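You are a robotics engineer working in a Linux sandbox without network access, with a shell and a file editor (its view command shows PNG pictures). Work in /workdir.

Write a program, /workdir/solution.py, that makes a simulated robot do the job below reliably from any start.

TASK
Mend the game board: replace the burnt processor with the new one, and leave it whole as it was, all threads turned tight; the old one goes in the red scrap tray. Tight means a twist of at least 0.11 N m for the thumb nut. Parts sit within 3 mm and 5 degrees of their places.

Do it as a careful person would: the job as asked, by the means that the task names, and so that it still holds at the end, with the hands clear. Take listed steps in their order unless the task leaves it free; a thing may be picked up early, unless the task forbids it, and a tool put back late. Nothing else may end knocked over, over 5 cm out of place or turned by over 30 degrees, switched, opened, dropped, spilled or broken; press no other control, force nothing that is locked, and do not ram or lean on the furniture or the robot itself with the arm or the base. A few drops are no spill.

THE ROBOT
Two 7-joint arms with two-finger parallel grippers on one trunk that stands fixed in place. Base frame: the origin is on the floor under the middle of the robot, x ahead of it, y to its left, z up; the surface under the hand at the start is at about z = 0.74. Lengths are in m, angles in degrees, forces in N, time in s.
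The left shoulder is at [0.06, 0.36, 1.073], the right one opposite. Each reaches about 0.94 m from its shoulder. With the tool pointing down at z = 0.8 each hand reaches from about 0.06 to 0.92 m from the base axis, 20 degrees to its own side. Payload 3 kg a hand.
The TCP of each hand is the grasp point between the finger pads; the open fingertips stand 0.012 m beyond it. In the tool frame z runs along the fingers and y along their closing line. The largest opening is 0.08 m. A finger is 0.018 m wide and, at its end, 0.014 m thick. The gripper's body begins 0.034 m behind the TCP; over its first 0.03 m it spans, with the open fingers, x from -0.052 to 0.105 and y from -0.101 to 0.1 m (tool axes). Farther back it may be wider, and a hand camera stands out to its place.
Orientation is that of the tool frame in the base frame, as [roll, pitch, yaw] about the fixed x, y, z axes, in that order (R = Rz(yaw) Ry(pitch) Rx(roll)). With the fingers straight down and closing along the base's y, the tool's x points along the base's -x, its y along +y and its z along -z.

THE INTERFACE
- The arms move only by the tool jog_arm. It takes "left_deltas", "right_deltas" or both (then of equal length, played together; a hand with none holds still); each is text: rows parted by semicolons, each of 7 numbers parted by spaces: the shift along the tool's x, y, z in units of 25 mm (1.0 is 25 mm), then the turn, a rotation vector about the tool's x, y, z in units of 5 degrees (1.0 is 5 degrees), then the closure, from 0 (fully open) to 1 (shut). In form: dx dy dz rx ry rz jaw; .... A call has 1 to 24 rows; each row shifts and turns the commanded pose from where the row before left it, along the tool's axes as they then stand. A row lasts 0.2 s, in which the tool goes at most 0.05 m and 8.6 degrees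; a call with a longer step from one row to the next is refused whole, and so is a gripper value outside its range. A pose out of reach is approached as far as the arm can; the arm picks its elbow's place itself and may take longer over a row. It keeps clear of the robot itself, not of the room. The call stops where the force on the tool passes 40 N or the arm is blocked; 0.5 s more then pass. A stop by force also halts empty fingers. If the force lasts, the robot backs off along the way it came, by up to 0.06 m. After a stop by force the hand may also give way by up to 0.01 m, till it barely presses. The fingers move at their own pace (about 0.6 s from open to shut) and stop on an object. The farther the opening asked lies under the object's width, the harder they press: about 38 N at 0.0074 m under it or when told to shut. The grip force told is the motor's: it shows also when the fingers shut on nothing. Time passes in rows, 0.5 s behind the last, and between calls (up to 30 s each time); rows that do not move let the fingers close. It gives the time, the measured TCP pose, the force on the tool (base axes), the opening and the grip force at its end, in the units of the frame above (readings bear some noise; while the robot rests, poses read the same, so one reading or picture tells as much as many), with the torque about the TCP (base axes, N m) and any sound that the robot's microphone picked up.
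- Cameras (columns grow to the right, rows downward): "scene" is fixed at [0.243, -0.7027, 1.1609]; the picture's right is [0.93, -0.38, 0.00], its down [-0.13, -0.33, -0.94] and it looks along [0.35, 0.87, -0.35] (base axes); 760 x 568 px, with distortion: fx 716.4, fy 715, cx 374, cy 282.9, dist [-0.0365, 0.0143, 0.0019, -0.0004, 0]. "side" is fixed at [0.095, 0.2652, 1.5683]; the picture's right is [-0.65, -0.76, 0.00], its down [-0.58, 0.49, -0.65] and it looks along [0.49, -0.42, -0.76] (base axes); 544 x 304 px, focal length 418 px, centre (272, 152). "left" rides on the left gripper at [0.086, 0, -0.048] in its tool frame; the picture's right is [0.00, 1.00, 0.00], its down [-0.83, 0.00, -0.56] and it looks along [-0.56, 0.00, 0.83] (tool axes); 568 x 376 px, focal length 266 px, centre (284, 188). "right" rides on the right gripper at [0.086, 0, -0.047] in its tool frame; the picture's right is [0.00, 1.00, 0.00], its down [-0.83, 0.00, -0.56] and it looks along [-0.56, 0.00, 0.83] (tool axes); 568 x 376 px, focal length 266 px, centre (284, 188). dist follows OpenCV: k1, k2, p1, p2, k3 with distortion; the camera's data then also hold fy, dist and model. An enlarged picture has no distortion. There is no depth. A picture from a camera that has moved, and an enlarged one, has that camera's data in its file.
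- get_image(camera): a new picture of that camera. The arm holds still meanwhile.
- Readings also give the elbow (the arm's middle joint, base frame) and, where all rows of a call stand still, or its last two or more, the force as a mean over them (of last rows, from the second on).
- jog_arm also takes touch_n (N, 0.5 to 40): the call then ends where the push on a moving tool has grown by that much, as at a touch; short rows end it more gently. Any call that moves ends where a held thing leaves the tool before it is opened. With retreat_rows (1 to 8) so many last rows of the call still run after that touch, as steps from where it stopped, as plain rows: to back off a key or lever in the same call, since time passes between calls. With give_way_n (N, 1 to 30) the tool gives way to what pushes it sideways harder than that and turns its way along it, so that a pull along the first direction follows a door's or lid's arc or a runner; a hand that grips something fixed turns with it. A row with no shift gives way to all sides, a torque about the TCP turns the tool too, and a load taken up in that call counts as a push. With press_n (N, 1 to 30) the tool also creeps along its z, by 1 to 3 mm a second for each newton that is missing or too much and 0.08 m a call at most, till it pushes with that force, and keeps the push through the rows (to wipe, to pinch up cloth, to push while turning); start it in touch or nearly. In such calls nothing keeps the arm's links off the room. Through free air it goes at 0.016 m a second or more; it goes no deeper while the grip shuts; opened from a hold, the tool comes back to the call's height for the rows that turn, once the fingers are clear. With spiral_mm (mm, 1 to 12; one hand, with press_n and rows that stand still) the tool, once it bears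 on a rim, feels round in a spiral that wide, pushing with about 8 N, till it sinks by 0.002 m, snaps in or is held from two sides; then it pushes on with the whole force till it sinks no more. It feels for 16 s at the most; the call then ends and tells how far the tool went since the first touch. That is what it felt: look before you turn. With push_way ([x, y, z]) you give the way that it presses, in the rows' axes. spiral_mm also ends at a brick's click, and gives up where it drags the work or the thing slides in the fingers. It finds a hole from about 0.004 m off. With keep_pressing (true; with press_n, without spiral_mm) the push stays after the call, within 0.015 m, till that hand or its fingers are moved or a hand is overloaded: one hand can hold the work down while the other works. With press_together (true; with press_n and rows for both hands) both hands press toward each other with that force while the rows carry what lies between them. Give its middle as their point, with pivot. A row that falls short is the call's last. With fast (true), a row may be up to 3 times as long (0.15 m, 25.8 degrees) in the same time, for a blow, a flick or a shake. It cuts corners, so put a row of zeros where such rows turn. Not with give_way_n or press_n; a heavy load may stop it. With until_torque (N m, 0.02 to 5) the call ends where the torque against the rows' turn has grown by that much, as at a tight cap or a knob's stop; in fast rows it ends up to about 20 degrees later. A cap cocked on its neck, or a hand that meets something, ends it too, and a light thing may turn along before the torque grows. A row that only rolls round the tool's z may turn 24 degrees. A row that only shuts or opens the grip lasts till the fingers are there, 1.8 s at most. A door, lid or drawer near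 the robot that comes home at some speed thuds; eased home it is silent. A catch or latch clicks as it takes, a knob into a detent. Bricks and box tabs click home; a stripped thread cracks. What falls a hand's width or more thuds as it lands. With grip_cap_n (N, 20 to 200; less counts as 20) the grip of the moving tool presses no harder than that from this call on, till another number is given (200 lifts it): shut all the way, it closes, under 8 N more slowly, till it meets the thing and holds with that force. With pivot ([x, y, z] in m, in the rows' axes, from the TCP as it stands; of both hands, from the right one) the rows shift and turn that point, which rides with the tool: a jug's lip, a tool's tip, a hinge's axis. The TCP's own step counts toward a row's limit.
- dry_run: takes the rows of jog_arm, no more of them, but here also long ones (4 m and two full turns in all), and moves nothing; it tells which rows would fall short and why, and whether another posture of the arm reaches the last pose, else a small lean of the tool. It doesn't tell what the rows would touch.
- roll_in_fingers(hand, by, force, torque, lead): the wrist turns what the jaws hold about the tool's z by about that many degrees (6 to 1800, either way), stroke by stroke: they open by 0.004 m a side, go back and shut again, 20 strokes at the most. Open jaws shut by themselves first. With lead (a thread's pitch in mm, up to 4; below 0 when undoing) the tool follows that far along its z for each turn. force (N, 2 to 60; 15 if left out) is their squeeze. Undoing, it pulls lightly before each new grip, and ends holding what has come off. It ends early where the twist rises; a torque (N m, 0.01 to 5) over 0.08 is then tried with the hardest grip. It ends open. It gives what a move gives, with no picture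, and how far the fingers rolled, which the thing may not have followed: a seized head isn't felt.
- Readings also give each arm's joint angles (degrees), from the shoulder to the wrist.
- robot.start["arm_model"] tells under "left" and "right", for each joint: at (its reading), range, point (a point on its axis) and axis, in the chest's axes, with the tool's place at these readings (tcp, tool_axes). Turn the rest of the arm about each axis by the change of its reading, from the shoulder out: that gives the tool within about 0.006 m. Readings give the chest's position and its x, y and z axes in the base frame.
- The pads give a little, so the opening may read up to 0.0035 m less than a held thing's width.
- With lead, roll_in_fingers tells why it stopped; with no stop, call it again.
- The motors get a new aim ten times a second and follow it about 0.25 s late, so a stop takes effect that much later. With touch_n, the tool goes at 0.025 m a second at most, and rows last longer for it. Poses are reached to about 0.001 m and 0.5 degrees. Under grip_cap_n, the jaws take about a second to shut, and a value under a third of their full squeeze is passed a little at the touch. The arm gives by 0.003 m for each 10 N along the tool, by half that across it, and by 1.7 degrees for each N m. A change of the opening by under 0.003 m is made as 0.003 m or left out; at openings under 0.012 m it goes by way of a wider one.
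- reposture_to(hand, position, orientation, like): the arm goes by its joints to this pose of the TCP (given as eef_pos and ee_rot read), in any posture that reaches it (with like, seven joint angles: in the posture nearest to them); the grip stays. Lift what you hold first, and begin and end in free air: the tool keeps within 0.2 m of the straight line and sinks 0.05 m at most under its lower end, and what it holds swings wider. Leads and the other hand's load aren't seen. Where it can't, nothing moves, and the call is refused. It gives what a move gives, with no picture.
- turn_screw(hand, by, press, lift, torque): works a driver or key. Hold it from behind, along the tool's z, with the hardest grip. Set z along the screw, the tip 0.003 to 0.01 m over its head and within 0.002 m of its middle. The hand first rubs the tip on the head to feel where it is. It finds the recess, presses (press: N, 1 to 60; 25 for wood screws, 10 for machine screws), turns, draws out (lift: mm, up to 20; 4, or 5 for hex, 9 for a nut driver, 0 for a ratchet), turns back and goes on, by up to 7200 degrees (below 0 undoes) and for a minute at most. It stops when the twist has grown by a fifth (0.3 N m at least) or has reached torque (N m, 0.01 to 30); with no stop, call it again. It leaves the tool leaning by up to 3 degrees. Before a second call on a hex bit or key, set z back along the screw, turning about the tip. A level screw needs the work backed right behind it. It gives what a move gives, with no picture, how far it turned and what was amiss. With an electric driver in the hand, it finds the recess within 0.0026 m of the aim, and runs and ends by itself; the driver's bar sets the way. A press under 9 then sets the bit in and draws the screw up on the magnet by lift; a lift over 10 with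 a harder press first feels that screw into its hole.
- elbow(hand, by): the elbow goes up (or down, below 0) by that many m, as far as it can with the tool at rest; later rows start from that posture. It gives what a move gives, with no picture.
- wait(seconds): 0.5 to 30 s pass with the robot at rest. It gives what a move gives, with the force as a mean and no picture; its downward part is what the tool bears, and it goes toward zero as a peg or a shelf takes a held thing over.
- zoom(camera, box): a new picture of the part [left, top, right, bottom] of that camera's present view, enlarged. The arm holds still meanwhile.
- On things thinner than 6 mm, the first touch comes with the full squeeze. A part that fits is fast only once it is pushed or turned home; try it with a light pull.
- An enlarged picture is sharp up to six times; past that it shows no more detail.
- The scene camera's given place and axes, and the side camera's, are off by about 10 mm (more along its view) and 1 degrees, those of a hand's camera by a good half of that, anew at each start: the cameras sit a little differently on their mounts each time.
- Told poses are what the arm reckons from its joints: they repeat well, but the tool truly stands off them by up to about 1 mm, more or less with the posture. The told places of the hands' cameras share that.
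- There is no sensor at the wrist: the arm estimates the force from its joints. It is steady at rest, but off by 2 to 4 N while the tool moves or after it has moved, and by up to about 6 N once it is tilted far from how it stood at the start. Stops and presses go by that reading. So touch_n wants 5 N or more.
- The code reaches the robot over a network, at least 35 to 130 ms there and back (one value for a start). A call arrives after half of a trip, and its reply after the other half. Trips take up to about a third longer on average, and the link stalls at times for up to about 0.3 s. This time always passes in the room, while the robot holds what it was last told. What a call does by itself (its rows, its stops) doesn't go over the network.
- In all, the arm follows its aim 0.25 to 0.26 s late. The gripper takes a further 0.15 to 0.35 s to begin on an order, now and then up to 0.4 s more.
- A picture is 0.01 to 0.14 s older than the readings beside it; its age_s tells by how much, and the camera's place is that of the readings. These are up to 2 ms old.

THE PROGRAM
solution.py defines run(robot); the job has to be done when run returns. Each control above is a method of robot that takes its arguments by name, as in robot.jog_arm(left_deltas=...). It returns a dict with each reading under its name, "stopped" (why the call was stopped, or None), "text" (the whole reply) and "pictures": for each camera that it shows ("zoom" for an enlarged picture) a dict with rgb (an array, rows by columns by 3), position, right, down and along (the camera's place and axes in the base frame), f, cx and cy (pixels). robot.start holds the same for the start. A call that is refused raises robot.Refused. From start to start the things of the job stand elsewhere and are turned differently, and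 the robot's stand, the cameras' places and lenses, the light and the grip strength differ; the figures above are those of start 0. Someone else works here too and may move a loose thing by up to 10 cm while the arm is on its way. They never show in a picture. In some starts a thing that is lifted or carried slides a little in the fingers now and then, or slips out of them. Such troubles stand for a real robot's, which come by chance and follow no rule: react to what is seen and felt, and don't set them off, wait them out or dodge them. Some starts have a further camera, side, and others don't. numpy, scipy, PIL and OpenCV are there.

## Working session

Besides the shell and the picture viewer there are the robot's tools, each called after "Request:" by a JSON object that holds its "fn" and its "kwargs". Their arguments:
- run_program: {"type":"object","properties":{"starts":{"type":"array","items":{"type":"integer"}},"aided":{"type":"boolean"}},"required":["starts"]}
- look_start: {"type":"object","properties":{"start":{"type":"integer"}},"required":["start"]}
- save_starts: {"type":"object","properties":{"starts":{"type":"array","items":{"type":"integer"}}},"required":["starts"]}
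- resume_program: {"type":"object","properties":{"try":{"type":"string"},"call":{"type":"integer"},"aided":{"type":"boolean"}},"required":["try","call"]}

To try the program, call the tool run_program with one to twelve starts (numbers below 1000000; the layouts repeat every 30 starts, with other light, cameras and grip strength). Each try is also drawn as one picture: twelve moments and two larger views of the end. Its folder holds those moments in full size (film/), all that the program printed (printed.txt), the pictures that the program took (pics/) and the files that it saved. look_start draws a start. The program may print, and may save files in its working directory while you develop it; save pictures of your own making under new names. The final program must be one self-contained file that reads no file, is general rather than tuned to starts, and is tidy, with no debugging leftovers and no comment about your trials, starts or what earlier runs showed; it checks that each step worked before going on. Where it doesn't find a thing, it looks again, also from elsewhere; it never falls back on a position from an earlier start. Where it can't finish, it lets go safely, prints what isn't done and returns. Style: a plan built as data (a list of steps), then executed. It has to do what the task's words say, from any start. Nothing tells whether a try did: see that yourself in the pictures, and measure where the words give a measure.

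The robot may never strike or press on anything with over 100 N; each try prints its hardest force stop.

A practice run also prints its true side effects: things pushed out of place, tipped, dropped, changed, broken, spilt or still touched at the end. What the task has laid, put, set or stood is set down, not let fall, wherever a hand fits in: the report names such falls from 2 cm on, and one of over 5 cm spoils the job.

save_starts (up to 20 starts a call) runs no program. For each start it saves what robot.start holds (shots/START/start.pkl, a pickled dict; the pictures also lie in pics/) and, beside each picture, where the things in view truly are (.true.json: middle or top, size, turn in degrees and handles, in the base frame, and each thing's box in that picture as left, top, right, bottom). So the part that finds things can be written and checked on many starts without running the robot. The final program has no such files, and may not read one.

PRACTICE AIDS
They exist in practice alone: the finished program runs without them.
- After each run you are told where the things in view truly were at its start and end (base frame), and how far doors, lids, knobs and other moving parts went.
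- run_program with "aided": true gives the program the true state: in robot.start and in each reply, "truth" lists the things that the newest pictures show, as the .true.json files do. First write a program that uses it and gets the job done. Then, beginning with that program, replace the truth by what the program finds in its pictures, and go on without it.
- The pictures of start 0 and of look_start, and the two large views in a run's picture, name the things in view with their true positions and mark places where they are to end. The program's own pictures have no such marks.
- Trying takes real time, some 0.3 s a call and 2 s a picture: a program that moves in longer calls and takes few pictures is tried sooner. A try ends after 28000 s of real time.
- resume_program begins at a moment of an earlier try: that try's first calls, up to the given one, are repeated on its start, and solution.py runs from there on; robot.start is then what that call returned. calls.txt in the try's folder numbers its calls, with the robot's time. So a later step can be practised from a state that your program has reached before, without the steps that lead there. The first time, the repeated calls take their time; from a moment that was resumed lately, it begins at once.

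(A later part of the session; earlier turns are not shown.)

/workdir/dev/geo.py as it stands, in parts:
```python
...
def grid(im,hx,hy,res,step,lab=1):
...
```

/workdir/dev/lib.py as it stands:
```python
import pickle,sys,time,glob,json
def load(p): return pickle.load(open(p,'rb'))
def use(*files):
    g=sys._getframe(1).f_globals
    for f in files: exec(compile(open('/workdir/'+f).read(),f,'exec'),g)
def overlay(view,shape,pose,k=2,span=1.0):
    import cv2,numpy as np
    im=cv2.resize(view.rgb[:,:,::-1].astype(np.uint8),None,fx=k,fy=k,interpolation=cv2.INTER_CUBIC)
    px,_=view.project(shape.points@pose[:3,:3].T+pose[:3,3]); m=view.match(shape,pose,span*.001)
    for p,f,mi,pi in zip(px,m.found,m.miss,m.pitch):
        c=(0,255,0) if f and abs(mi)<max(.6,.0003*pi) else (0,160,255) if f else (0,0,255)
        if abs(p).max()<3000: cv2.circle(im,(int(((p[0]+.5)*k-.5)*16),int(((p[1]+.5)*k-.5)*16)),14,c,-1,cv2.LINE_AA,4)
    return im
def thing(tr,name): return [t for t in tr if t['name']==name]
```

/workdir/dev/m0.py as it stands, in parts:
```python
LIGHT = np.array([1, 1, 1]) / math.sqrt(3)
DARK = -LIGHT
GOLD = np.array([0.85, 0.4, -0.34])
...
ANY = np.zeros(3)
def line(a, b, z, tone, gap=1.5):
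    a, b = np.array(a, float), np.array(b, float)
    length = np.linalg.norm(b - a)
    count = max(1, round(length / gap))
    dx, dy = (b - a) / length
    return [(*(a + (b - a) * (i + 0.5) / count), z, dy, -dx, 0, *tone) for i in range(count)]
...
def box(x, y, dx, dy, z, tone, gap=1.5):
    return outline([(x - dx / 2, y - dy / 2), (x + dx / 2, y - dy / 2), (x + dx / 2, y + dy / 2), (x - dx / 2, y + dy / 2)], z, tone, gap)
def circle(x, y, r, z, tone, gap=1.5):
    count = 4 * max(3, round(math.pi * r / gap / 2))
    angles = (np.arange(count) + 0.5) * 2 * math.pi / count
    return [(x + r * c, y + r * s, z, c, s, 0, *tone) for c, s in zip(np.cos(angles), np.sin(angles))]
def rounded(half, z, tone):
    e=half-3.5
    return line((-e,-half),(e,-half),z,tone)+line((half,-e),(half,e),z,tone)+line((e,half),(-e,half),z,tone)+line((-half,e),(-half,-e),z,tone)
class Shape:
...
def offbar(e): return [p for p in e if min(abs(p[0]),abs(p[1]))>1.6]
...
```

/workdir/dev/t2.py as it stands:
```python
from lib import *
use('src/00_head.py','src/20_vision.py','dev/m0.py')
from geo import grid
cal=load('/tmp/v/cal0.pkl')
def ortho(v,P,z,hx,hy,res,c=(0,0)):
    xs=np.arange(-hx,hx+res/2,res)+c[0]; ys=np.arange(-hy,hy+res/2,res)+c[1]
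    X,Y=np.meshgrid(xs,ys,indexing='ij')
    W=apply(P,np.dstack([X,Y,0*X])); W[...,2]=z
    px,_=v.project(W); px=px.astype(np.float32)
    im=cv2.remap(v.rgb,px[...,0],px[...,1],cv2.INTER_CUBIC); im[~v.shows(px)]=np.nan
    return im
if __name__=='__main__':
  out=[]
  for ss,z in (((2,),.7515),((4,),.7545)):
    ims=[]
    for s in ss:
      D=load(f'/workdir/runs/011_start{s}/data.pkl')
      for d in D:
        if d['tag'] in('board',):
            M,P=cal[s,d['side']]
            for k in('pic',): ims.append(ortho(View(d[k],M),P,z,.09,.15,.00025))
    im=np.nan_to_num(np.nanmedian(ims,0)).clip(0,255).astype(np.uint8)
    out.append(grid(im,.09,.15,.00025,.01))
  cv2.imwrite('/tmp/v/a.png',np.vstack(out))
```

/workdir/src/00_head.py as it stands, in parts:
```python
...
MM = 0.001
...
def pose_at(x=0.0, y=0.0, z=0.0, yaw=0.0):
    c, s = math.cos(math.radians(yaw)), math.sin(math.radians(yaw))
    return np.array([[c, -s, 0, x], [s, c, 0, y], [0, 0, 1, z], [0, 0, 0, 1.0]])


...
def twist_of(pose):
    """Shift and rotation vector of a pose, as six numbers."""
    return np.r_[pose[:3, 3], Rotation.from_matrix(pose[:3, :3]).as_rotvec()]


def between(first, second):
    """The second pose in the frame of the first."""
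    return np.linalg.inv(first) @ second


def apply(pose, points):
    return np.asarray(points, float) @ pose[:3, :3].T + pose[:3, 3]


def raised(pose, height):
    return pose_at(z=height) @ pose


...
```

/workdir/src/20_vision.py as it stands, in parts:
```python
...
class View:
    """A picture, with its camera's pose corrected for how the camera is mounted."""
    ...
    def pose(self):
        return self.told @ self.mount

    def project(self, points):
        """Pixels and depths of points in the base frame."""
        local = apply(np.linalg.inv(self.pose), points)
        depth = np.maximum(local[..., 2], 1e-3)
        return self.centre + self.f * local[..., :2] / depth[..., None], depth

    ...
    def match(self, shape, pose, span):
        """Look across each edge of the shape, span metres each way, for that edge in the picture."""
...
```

View /tmp/v/a.png

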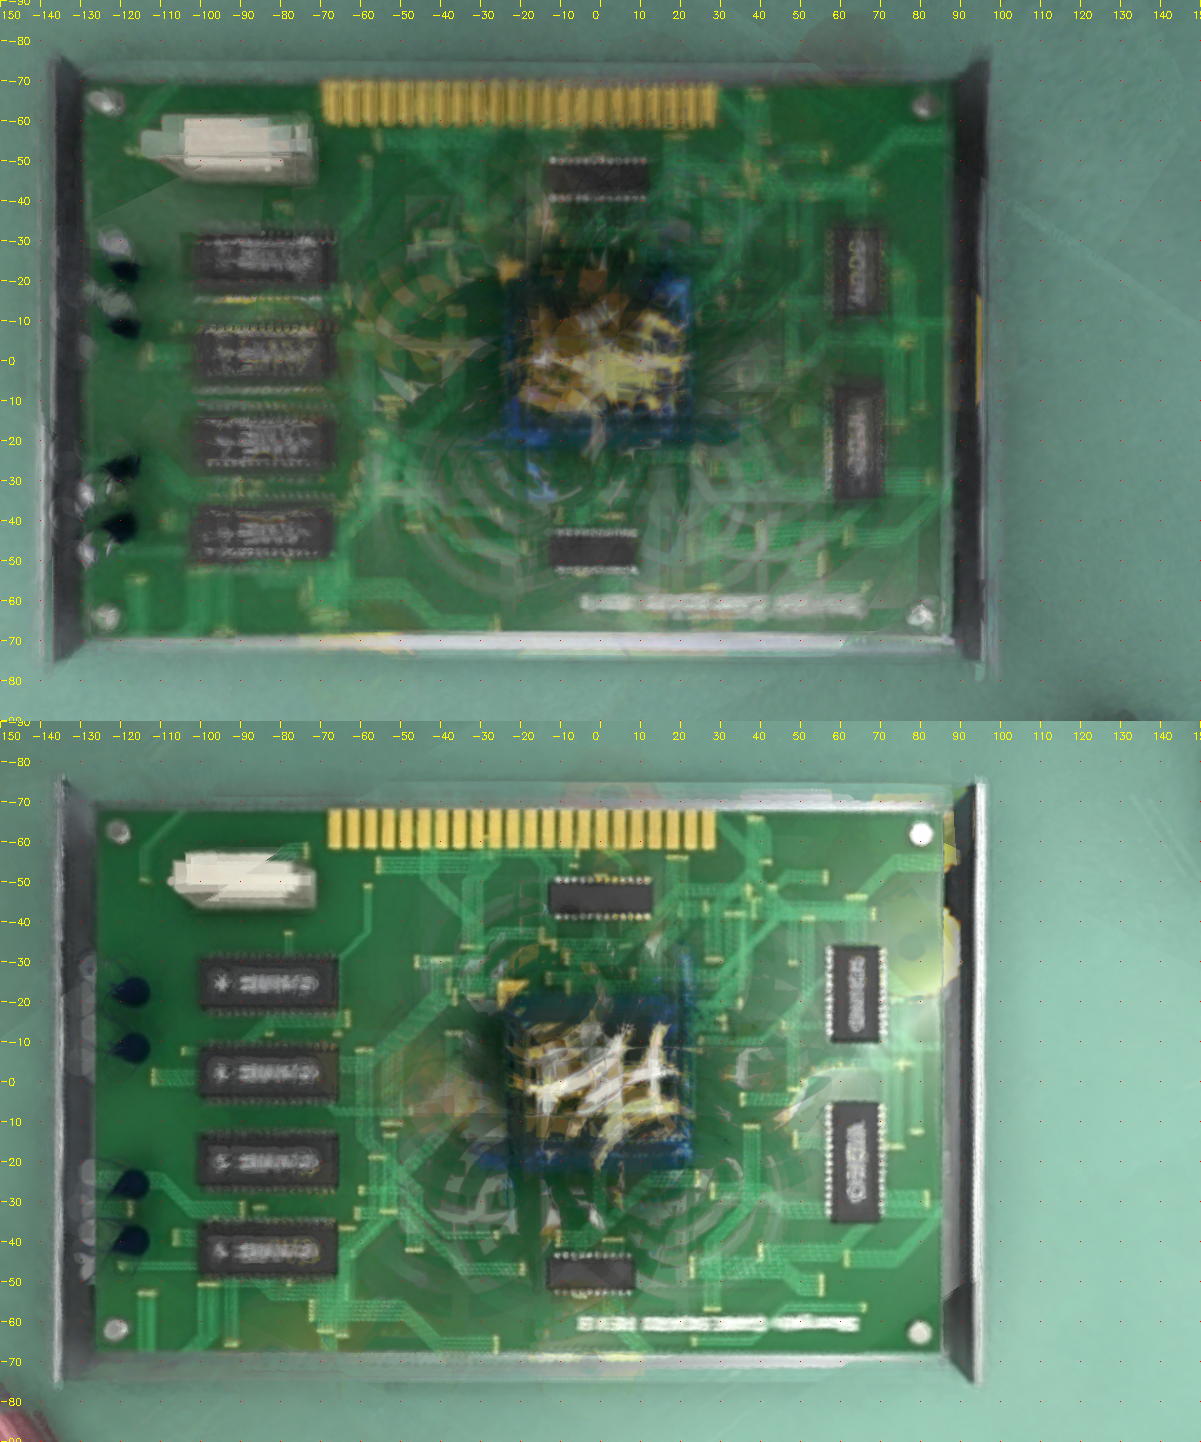

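```bash
cd /workdir/dev; cat > t3.py <<'E'
from lib import *
use('src/00_head.py','src/20_vision.py','dev/m0.py')
np.set_printoptions(precision=2,suppress=True,linewidth=170)
cal=load('/tmp/v/cal0.pkl')
V=[]
for s in (0,2,4,7,11):
    for d in load(f'/workdir/runs/011_start{s}/data.pkl'):
        if d['tag'] in('board','tilt'):
            M,P=cal[s,d['side']]; P=raised(P,-.06)
            for k in('pic','zoom'):
                v=View(d[k],M); v.rgb=v.rgb.astype(np.uint8); V.append((v,P))
def hidden(v,P,pts):
    cam=apply(np.linalg.inv(P),v.pose[:3,3]); h=np.zeros(len(pts),bool)
    for z in np.arange(.026,.078,.005):
        q=pts+(cam-pts)*((z-pts[:,2])/(cam[2]-pts[:,2]))[:,None]
        h|=(abs(q[:,:2]).max(1)<.029)&(pts[:,2]<z)
    return h
def opt(name,fn,x,V=V,spans=(1.5,1.2,.8,.6,.6),occl=True):
    x=np.array(x,float)
    for span in spans:
        sh=Shape(fn(*x),0,1,360); n=len(sh.points)
        dP=[]
        for i in range(len(x)):
            y=x.copy(); y[i]+=1e-4; e=np.array(fn(*y))[:,:3]*MM
            dP.append((e-sh.points)/1e-4 if len(e)==n else np.zeros((n,3)))
        dP=np.array(dP); A=[];b=[];w=[];tot=0
        for v,P in V:
            m=v.match(sh,P,span*MM); vis=m.seen&~(hidden(v,P,sh.points)&occl); ok=m.found&vis&(m.pitch>700); tot+=(vis&(m.pitch>700)).sum()
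            A.append(np.einsum('nk,pnk->np',m.motion[ok,:3],dP[:,ok])); b.append(m.miss[ok]); w.append(m.reach[ok])
        A=np.vstack(A);b=np.concatenate(b);w=np.concatenate(w); st=np.zeros(len(x))
        for t in (1,.7,.5,.4,.4):
            W=1/(1+((b-A@st)/(t*w))**2)**2/w**2
            st=np.linalg.solve(A.T@(W[:,None]*A)+1e-2*np.eye(len(x)),A.T@(W*b))
        x+=st
    print(name,x,'n',len(b),'found %.2f good %.2f'%(len(b)/tot,(abs(b-A@st)<.4*w).sum()/tot))
    return x
if __name__=='__main__':
    opt('pcb',lambda x,y,dx,dy,z:box(x,y,dx,dy,z,ANY,6),[0,-20,136,212,13.5])
    opt('conn',lambda y0,p,w,x1,z:[e for i in range(22) for e in line((-67,y0+i*p-w/2),(x1-1,y0+i*p-w/2),z,GOLD,4)+line((x1,y0+i*p-1),(x1,y0+i*p+1),z,GOLD,4)+line((x1-1,y0+i*p+w/2),(-67,y0+i*p+w/2),z,GOLD,4)],[-66.5,4.45,3,-58.5,13.5])
    for x in (-24.5,-2.3,20,42.3): opt('game',lambda x,y,dx,dy,z:box(x,y,dx,dy,z,DARK,3),[x,-83,14,35,17])
    for p in ([-22,64,24,12,16],[20,64,30,12,16],[-46,0,8,26,16],[48,-2,8,22,16]): opt('chip',lambda x,y,dx,dy,z:box(x,y,dx,dy,z,DARK,2),p)
    for x in(-62.5,62.5):
        for y in(80,-120): opt('screw',lambda x,y,r,z:circle(x,y,r,z,LIGHT),[x,y,3,15])
    opt('plug',lambda x,y,dx,dy,z:box(x,y,dx,dy,z,LIGHT,2),[-48,-86,8,28,22])
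    opt('tray',lambda x,dx,z:line((x-dx/2,90),(x-dx/2,-130),z,ANY,6)+line((x+dx/2,-130),(x+dx/2,90),z,ANY,6),[0,150,2])
    opt('wall',lambda y,dy,z:line((-72,y-dy/2),(72,y-dy/2),z,ANY,6)+line((72,y+dy/2),(-72,y+dy/2),z,ANY,6),[-20,230,14])
    def g(h,ro,a,b,c,d,e,f):
        r=rounded(h,66,LIGHT)+offbar(circle(0,0,ro,66,DARK))
        for o,i in ((a,b),(c,d),(e,f)): r+=offbar(circle(0,0,o,66,LIGHT)+circle(0,0,i,66,DARK))
        return r
    opt('guard',g,[25,22.5,17.55,15.75,11.6,9.8,5.65,3.85],V[1::2],(.7,.5,.4),False)
    opt('nut',lambda a,r,h,z:[e for s in(1,-1) for e in circle(a*s,-a*s,r,z,GOLD)+circle(a*s,-a*s,h,z,DARK)],[20,8,2.2,77],V[1::2],(1,.7,.5,.4),False)
    opt('nuthole',lambda a,h,z:[e for s in(1,-1) for e in circle(a*s,-a*s,h,z,DARK)],[20,2.2,77],V[1::2],(1,.7,.5,.4),False)
E
python3 t3.py
```

```text
pcb [  0.03 -20.32 135.77 211.92  14.09] n 11359 found 0.98 good 0.71
conn [-66.37   4.45   2.88 -58.24  14.14] n 9863 found 0.99 good 0.87
game [-24.04 -82.29  13.25  35.14  16.32] n 3595 found 0.92 good 0.68
game [ -2.08 -82.23  13.24  35.13  16.43] n 3794 found 0.95 good 0.70
game [ 19.89 -82.26  13.21  35.17  16.47] n 3750 found 0.92 good 0.67
game [ 41.85 -82.24  13.26  35.05  16.6 ] n 3827 found 0.95 good 0.67
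chip [-21.68  63.69  24.78  11.98  15.57] n 4375 found 0.96 good 0.74
chip [20.16 63.56 30.74 11.94 15.75] n 5069 found 0.97 good 0.75
chip [-45.88  -0.13   7.96  26.58  15.42] n 2785 found 0.95 good 0.77
chip [48.07 -2.49  7.91 22.7  15.36] n 1727 found 0.93 good 0.80
screw [-61.6   79.78   2.66  15.51] n 1248 found 0.99 good 0.79
screw [ -62.13 -120.06    2.73   15.3 ] n 887 found 0.99 good 0.75
screw [62.23 79.38  2.58 15.77] n 1389 found 0.98 good 0.79
screw [  61.73 -120.4     2.65   15.59] n 990 found 0.97 good 0.78
plug [-48.04 -86.11   9.05  29.98  22.86] n 4382 found 1.00 good 0.88
tray [  0.16 149.19   3.06] n 5777 found 0.81 good 0.44
wall [-20.1  228.5   14.72] n 4069 found 0.93 good 0.44
guard [24.93 22.48 17.66 15.78 11.7   9.85  5.66  3.88] n 34135 found 0.89 good 0.71
nut [19.94  8.37  2.16 77.1 ] n 6839 found 0.79 good 0.34
nuthole [19.77  2.23 77.1 ] n 1637 found 0.76 good 0.41
```

```bash
cd /workdir/dev; cat > t4.py <<'E'
from lib import *
use('src/00_head.py','src/20_vision.py','dev/m0.py')
from t2 import ortho
from geo import grid
cal=load('/tmp/v/cal0.pkl')
rows=[]
for s in (0,2,7,11):
    row=[]
    ds=[d for d in load(f'/workdir/runs/011_start{s}/data.pkl') if d['tag']=='board' and d['side']=='right']
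    for i,c in ((1,(-.02,.02)),(1,(.02,-.02)),(2,(.02,-.02)),(4,(-.02,.02)),(6,(.02,-.02)),(6,(-.02,.02))):
        d=ds[i]; M,P=cal[s,d['side']]
        im=ortho(View(d['zoom'],M),P,.817,.0125,.0125,.0001,c)
        row.append(grid(np.nan_to_num(im).clip(0,255).astype(np.uint8),.0125,.0125,.0001,.004))
    rows.append(np.hstack(row))
cv2.imwrite('/tmp/v/a.png',np.vstack(rows))
E
python3 t4.py
```

```text
(no output)
```

View /tmp/v/a.png

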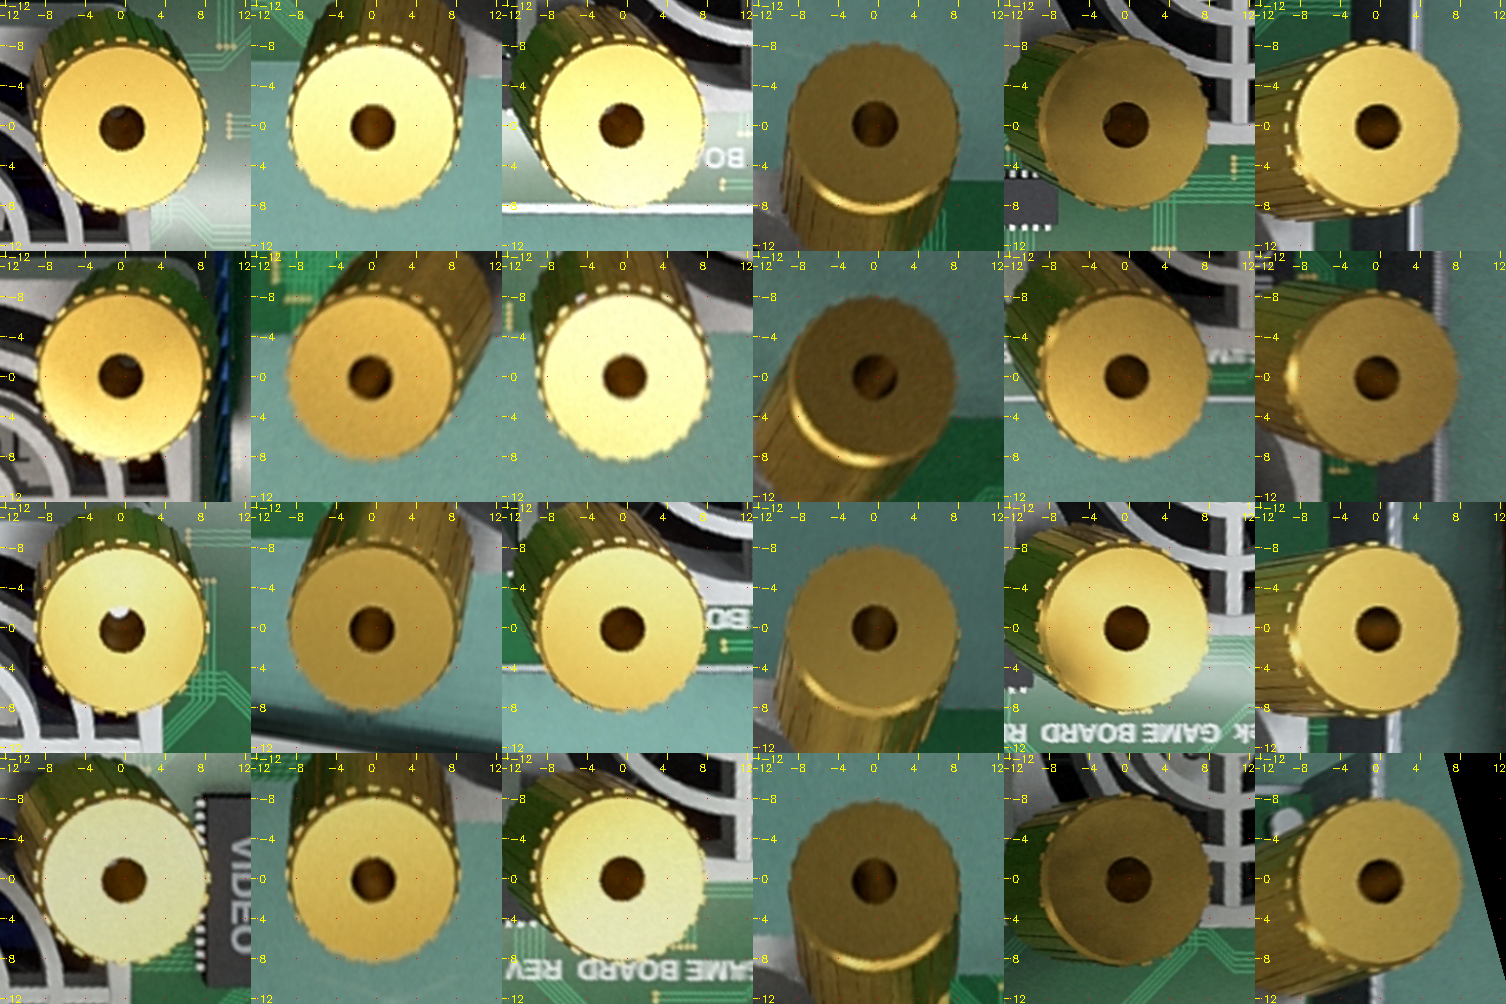

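```bash
cd /workdir/dev; cat > t5.py <<'E'
from lib import *
use('src/00_head.py','src/20_vision.py','dev/m0.py')
from t2 import ortho
from geo import grid
cal=load('/tmp/v/cal0.pkl')
rows=[]
for s in (0,7):
    row=[]
    ds=[d for d in load(f'/workdir/runs/011_start{s}/data.pkl') if d['tag']=='new']
    for d in ds:
        M,_=cal[s,d['side']]; t=thing(d['truth'],'new processor')[0]; P=pose_at(*t['centre'][:2],0,t['yaw']+90)
        im=ortho(View(d['zoom'],M),P,.760,.019,.019,.0001)
        row.append(grid(np.nan_to_num(im).clip(0,255).astype(np.uint8),.019,.019,.0001,.003))
    rows.append(np.hstack(row))
M=cal[0,'right'][0]; row=[]
P=pose_at(.4867,.0027,0,0)
for f,z in (('008_start0/cpu_az',.765),('009_start0/new_cz',.757),('009_start0/new_cz',.761),('009_start0/new_fz',.765)):
    im=ortho(View(load(f'/workdir/runs/{f}.pkl'),M),P,z,.019,.019,.0001)
    row.append(grid(np.nan_to_num(im).clip(0,255).astype(np.uint8),.019,.019,.0001,.003))
rows.append(np.hstack(row))
cv2.imwrite('/tmp/v/a.png',np.vstack(rows))
E
python3 t5.py
```

```text
(no output)
```

View /tmp/v/a.png

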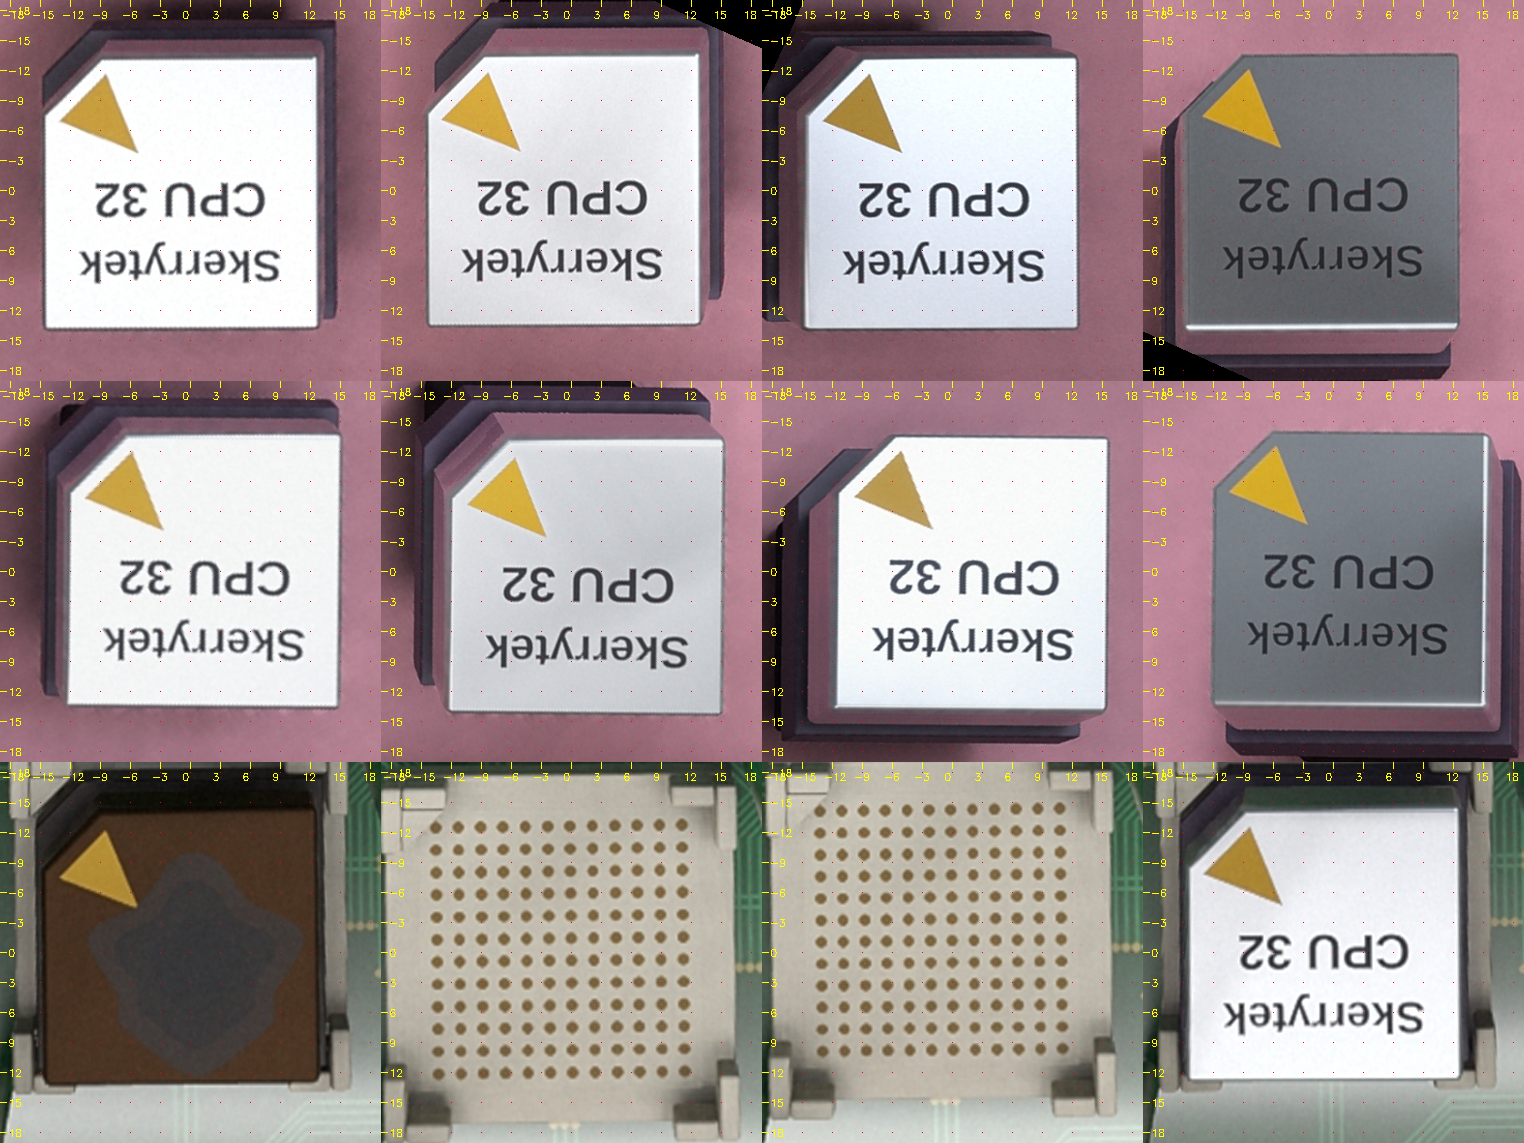

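```bash
cd /workdir/dev; cat > t6.py <<'E'
from lib import *
use('src/00_head.py','src/20_vision.py','dev/m0.py')
from t2 import ortho
from geo import grid
cal=load('/tmp/v/cal0.pkl')
row=[]
M=cal[0,'left'][0]; P=pose_at(.587,.248,0,-19)
v=View(load('/workdir/runs/009_start0/scrap_a.pkl'),M)
for z in (.744,.755):
    row.append(grid(np.nan_to_num(ortho(v,P,z,.075,.075,.0004)).clip(0,255).astype(np.uint8),.075,.075,.0004,.01,2))
ds=[d for d in load(f'/workdir/runs/011_start0/data.pkl') if d['tag']=='new']
for d in (ds[0],ds[2]):
    t=thing(d['truth'],'new processor')[0]; P=pose_at(*t['centre'][:2],0,t['yaw']+90)
    row.append(grid(np.nan_to_num(ortho(View(d['pic'],cal[0,'right'][0]),P,.755,.075,.075,.0004)).clip(0,255).astype(np.uint8),.075,.075,.0004,.01,2))
top=np.hstack(row)
row=[]
for s in (21,15,2):
    st=load(f'/workdir/shots/{s}/start.pkl')
    ims=[ortho(View(st['pictures'][k],np.eye(4)),pose_at(.55,0),.74,.5,.75,.003) for k in('side','left','right')]
    im=ims[0]
    for j in ims[1:]: im=np.where(np.isnan(j),im,j)
    row.append(grid(np.nan_to_num(im).clip(0,255).astype(np.uint8),.5,.75,.003,.1))
bot=np.hstack(row); w=min(top.shape[1],bot.shape[1])
cv2.imwrite('/tmp/v/a.png',np.vstack([top[:,:w],bot[:,:w]]))
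E
python3 t6.py
```

```text
(no output)
```

View /tmp/v/a.png

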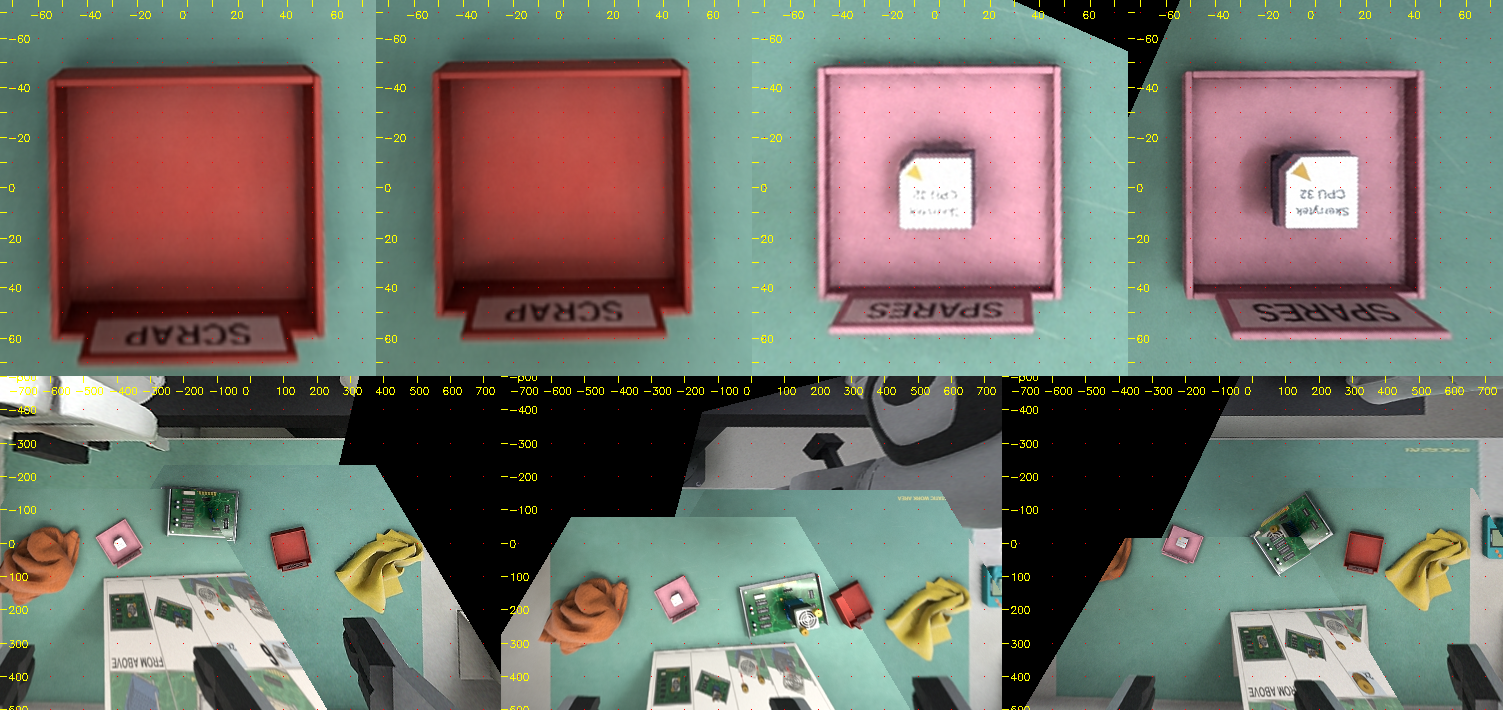

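```bash
cd /workdir/dev; cat > t7.py <<'E'
from lib import *
use('src/00_head.py','src/20_vision.py','dev/m0.py')
from geo import grid
cal=load('/tmp/v/cal0.pkl')
rows=[]
for side in ('left','right'):
  row=[]
  for s in (0,2,4,7,11):
    d=[d for d in load(f'/workdir/runs/011_start{s}/data.pkl') if d['tag']=='fingers' and d['side']==side][2]
    r=d['read']; T=np.eye(4); T[:3,:3]=Rotation.from_euler('xyz',r[side+'_ee_rot'],degrees=True).as_matrix(); T[:3,3]=r[side+'_eef_pos']
    v=View(d['zoom'],cal[s,side][0])
    zs=np.arange(.021,-.021-1e-6,-.00014); ys=np.arange(-.021,.021+1e-6,.00014)
    Z,Y=np.meshgrid(zs,ys,indexing='ij')
    px=v.project(apply(T,np.dstack([0*Z+.009,Y,Z])))[0].astype(np.float32)
    im=cv2.remap(v.rgb,px[...,0],px[...,1],cv2.INTER_CUBIC).clip(0,255).astype(np.uint8)
    g=im.astype(float).mean(2); out=[]
    for y in (-.015,.015):
        c=g[:,abs(ys-y)<.002].mean(1); k=np.argmin(np.diff(c)[:120]); out.append(round((zs[k]-.00007)*1e3,2))
    c=g[abs(zs-.008)<.001].mean(0); dd=np.diff(c); a=ys[np.argmax(dd[60:150])+60]; b=ys[np.argmin(dd[150:240])+150]
    print(s,side,'tip z',out,'gap centre %.2f width %.2f'%((a+b+.00014)*500,(b-a)*1e3),r[side+'_width'], (between(T,v.pose)[:3,3]*1e3).round(1))
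    row.append(grid(im,.021,.021,.00014,.003))
  rows.append(np.hstack(row))
cv2.imwrite('/tmp/v/a.png',np.vstack(rows))
E
python3 t7.py
```

```text
0 left tip z [np.float64(8.47), np.float64(8.61)] gap centre -0.77 width 19.32 0.0199 [ 88.2  -0.3 -50.2]
2 left tip z [np.float64(9.45), np.float64(9.17)] gap centre 1.40 width 18.62 0.02 [ 88.1   4.6 -47.5]
4 left tip z [np.float64(9.59), np.float64(9.87)] gap centre -1.05 width 19.04 0.02 [ 91.3  -5.7 -51.4]
7 left tip z [np.float64(9.31), np.float64(9.03)] gap centre 0.56 width 18.90 0.0199 [ 81.3  -1.5 -40.1]
11 left tip z [np.float64(9.31), np.float64(9.31)] gap centre -1.19 width 18.48 0.0199 [ 85.4  -5.1 -41.3]
0 right tip z [np.float64(8.75), np.float64(8.75)] gap centre -0.21 width 19.04 0.0199 [ 76.9  -0.9 -43. ]
2 right tip z [np.float64(9.17), np.float64(8.89)] gap centre 1.12 width 18.90 0.02 [ 86.8  -3.5 -46.8]
4 right tip z [np.float64(9.45), np.float64(10.01)] gap centre -1.75 width 19.32 0.02 [ 91.8  -2.8 -56.1]
7 right tip z [np.float64(8.75), np.float64(8.61)] gap centre 0.56 width 18.90 0.0199 [ 84.9  -1.4 -45.4]
11 right tip z [np.float64(9.45), np.float64(9.45)] gap centre 0.28 width 15.82 0.0199 [ 87.   -1.4 -40.5]
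```

View /tmp/v/a.png

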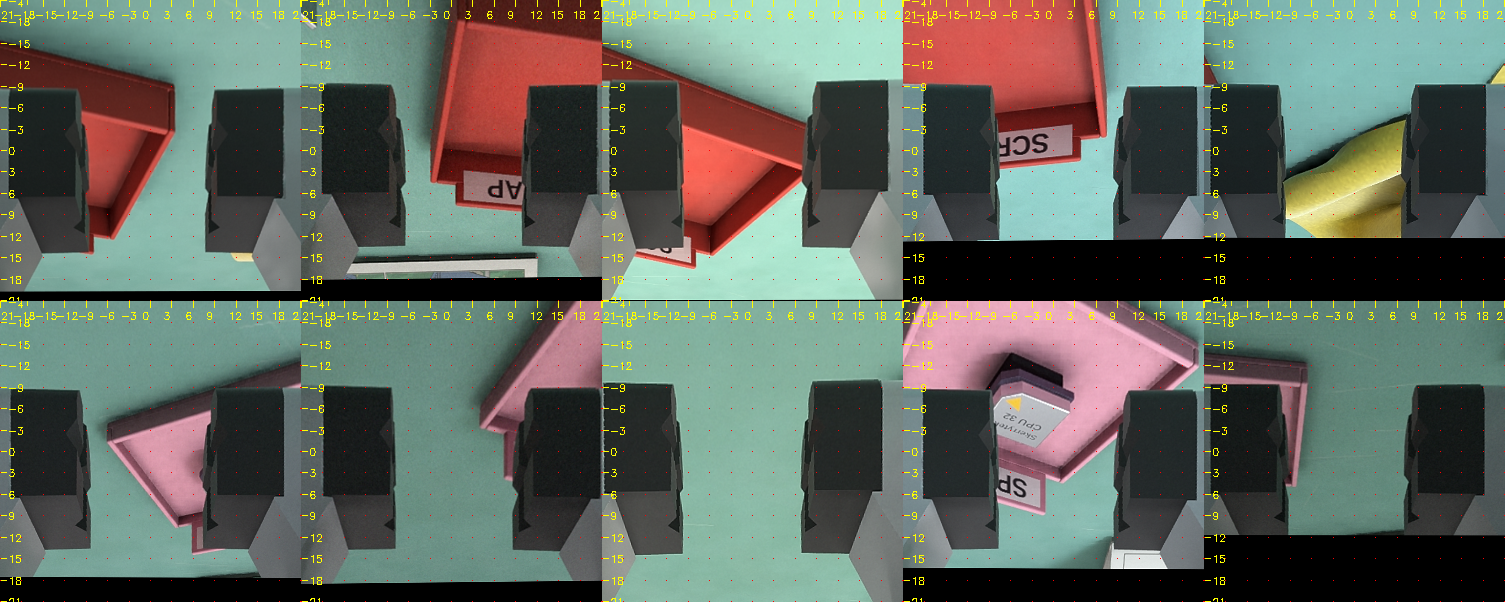

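```bash
cd /workdir/dev; cat > t8.py <<'E'
from lib import *
use('src/00_head.py','src/20_vision.py')
np.set_printoptions(precision=2,suppress=True,linewidth=170)
for s in (2,4):
  for d in load(f'/workdir/runs/011_start{s}/data.pkl'):
    side=d['side']
    if side=='left' and d['tag']!='board': continue
    r=d['read']; T=np.eye(4); T[:3,:3]=Rotation.from_euler('xyz',r[side+'_ee_rot'],degrees=True).as_matrix(); T[:3,3]=r[side+'_eef_pos']
    v=View(d['pic'],np.eye(4)); B=between(T,v.told); v2=View(d['zoom'],np.eye(4))
    print(s,side,d['tag'],r[side+'_ee_rot'],B[:3,3]*1e3,np.degrees(twist_of(B)[3:]),(v2.told-v.told)[:3,3]*1e3)
E
python3 t8.py | awk 'NR<=23 || NR>30'
```

```text
2 left board [180.0, 0.0, -179.9] [ 85.4    1.15 -47.9 ] [-26.88 -26.8   87.06] [0. 0. 0.]
2 left board [180.0, 0.0, -179.9] [ 85.4    1.05 -48.1 ] [-26.89 -26.81  87.08] [0. 0. 0.]
2 left board [180.0, 0.0, 119.9] [ 86.36   0.87 -48.2 ] [-26.85 -26.73  87.11] [0. 0. 0.]
2 left board [-179.9, -0.1, 60.0] [ 86.74   0.   -48.15] [-26.79 -26.66  87.05] [0. 0. 0.]
2 left board [-180.0, 0.1, 0.2] [ 86.42  -1.1  -48.45] [-26.69 -26.71  87.1 ] [0. 0. 0.]
2 left board [-180.0, 0.0, 0.2] [ 86.1  -0.9 -48.2] [-26.76 -26.77  87.07] [0. 0. 0.]
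2 left board [180.0, 0.1, 89.9] [ 86.82   0.35 -48.05] [-26.81 -26.69  87.01] [0. 0. 0.]
2 right fingers [180.0, 0.0, -180.0] [ 86.2   1.6 -47.8] [-26.86 -26.81  87.01] [0. 0. 0.]
2 right fingers [180.0, 0.0, -180.0] [ 86.1   1.6 -47.8] [-26.87 -26.81  87.01] [0. 0. 0.]
2 right fingers [180.0, 0.0, -180.0] [ 86.1   1.6 -47.8] [-26.87 -26.81  87.  ] [0. 0. 0.]
2 right board [-180.0, 0.0, 180.0] [ 85.8   1.2 -47.5] [-26.87 -26.86  86.98] [0. 0. 0.]
2 right board [-180.0, 0.0, 180.0] [ 85.7   1.3 -47.7] [-26.87 -26.85  86.99] [0. 0. 0.]
2 right board [-179.8, 0.0, -120.2] [ 84.53   0.74 -47.7 ] [-26.78 -26.89  87.03] [0. 0. 0.]
2 right board [179.8, 0.1, -60.1] [ 84.71  -0.45 -47.35] [-26.73 -26.87  87.02] [ 0.   0.1 -0.1]
2 right board [179.8, -0.1, -0.1] [ 85.78  -1.28 -47.66] [-26.7  -26.75  87.01] [0.1 0.1 0. ]
2 right board [179.8, -0.1, -0.1] [ 85.88  -1.38 -47.46] [-26.69 -26.76  87.01] [-0.1  0.   0. ]
2 right board [180.0, -0.1, -90.0] [ 84.18   0.1  -47.55] [-26.77 -26.81  86.97] [0. 0. 0.]
2 right tilt [179.8, 19.9, 179.8] [ 85.75   1.53 -47.52] [-26.94 -26.84  87.03] [0. 0. 0.]
2 right tilt [179.8, -20.1, 179.9] [ 85.98   1.45 -47.54] [-26.86 -26.88  86.98] [0. 0. 0.]
2 right new [-179.8, 0.0, 179.9] [ 85.8    1.18 -47.4 ] [-26.91 -26.84  87.05] [0. 0. 0.]
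2 right new [-179.8, 0.0, 179.9] [ 85.9    1.48 -47.71] [-26.93 -26.81  87.05] [0. 0. 0.]
2 right new [179.9, -0.2, -90.0] [ 84.47   0.08 -47.71] [-26.75 -26.86  86.97] [0. 0. 0.]
2 right new [179.9, 0.0, 0.0] [ 85.8   -1.52 -47.4 ] [-26.73 -26.75  87.06] [0. 0. 0.]
4 right fingers [180.0, 0.0, -179.9] [ 86.4   -1.35 -47.6 ] [-26.8  -26.85  87.04] [0. 0. 0.]
4 right fingers [180.0, 0.0, -179.9] [ 86.4   -1.35 -47.6 ] [-26.8  -26.85  87.04] [0. 0. 0.]
4 right fingers [180.0, 0.1, -179.9] [ 86.32  -1.35 -47.75] [-26.73 -26.77  87.06] [0. 0. 0.]
4 right board [180.0, 0.0, -179.9] [ 86.4   -1.45 -47.7 ] [-26.83 -26.83  87.05] [0. 0. 0.]
4 right board [180.0, 0.0, -179.9] [ 86.3   -1.05 -47.4 ] [-26.81 -26.84  87.04] [0. 0. 0.]
4 right board [-179.8, 0.1, -120.2] [ 87.13  -0.01 -47.45] [-26.68 -26.8   87.13] [ 0.   0.  -0.1]
4 right board [180.0, -0.1, -60.1] [ 86.12   1.03 -47.45] [-26.79 -26.74  87.12] [0. 0. 0.]
4 right board [-179.9, -0.2, 0.0] [ 84.97   1.02 -47.81] [-26.77 -26.79  87.07] [0. 0. 0.]
4 right board [-180.0, 0.0, 0.0] [ 85.    1.2 -47.4] [-26.89 -26.81  87.06] [0. 0. 0.]
4 right board [179.9, 0.0, -90.0] [ 86.9    0.88 -47.4 ] [-26.8  -26.82  87.09] [0. 0. 0.]
4 right tilt [179.9, 20.1, 180.0] [ 86.59  -1.22 -47.98] [-26.74 -26.81  87.01] [0. 0. 0.]
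4 right tilt [179.8, -19.9, -179.7] [ 86.75  -1.09 -47.19] [-26.69 -26.81  87.1 ] [0. 0. 0.]
4 right new [179.9, -0.2, -179.9] [ 86.57  -1.07 -47.4 ] [-26.76 -26.86  87.09] [0. 0. 0.]
4 right new [179.9, -0.2, -179.9] [ 86.77  -1.07 -47.5 ] [-26.76 -26.86  87.1 ] [0. 0. 0.]
4 right new [179.9, 0.0, -90.2] [ 86.9    0.78 -47.6 ] [-26.77 -26.75  87.13] [0. 0. 0.]
4 right new [-179.8, 0.0, 0.0] [ 85.1    1.03 -47.4 ] [-26.85 -26.83  87.12] [0. 0. 0.]
```

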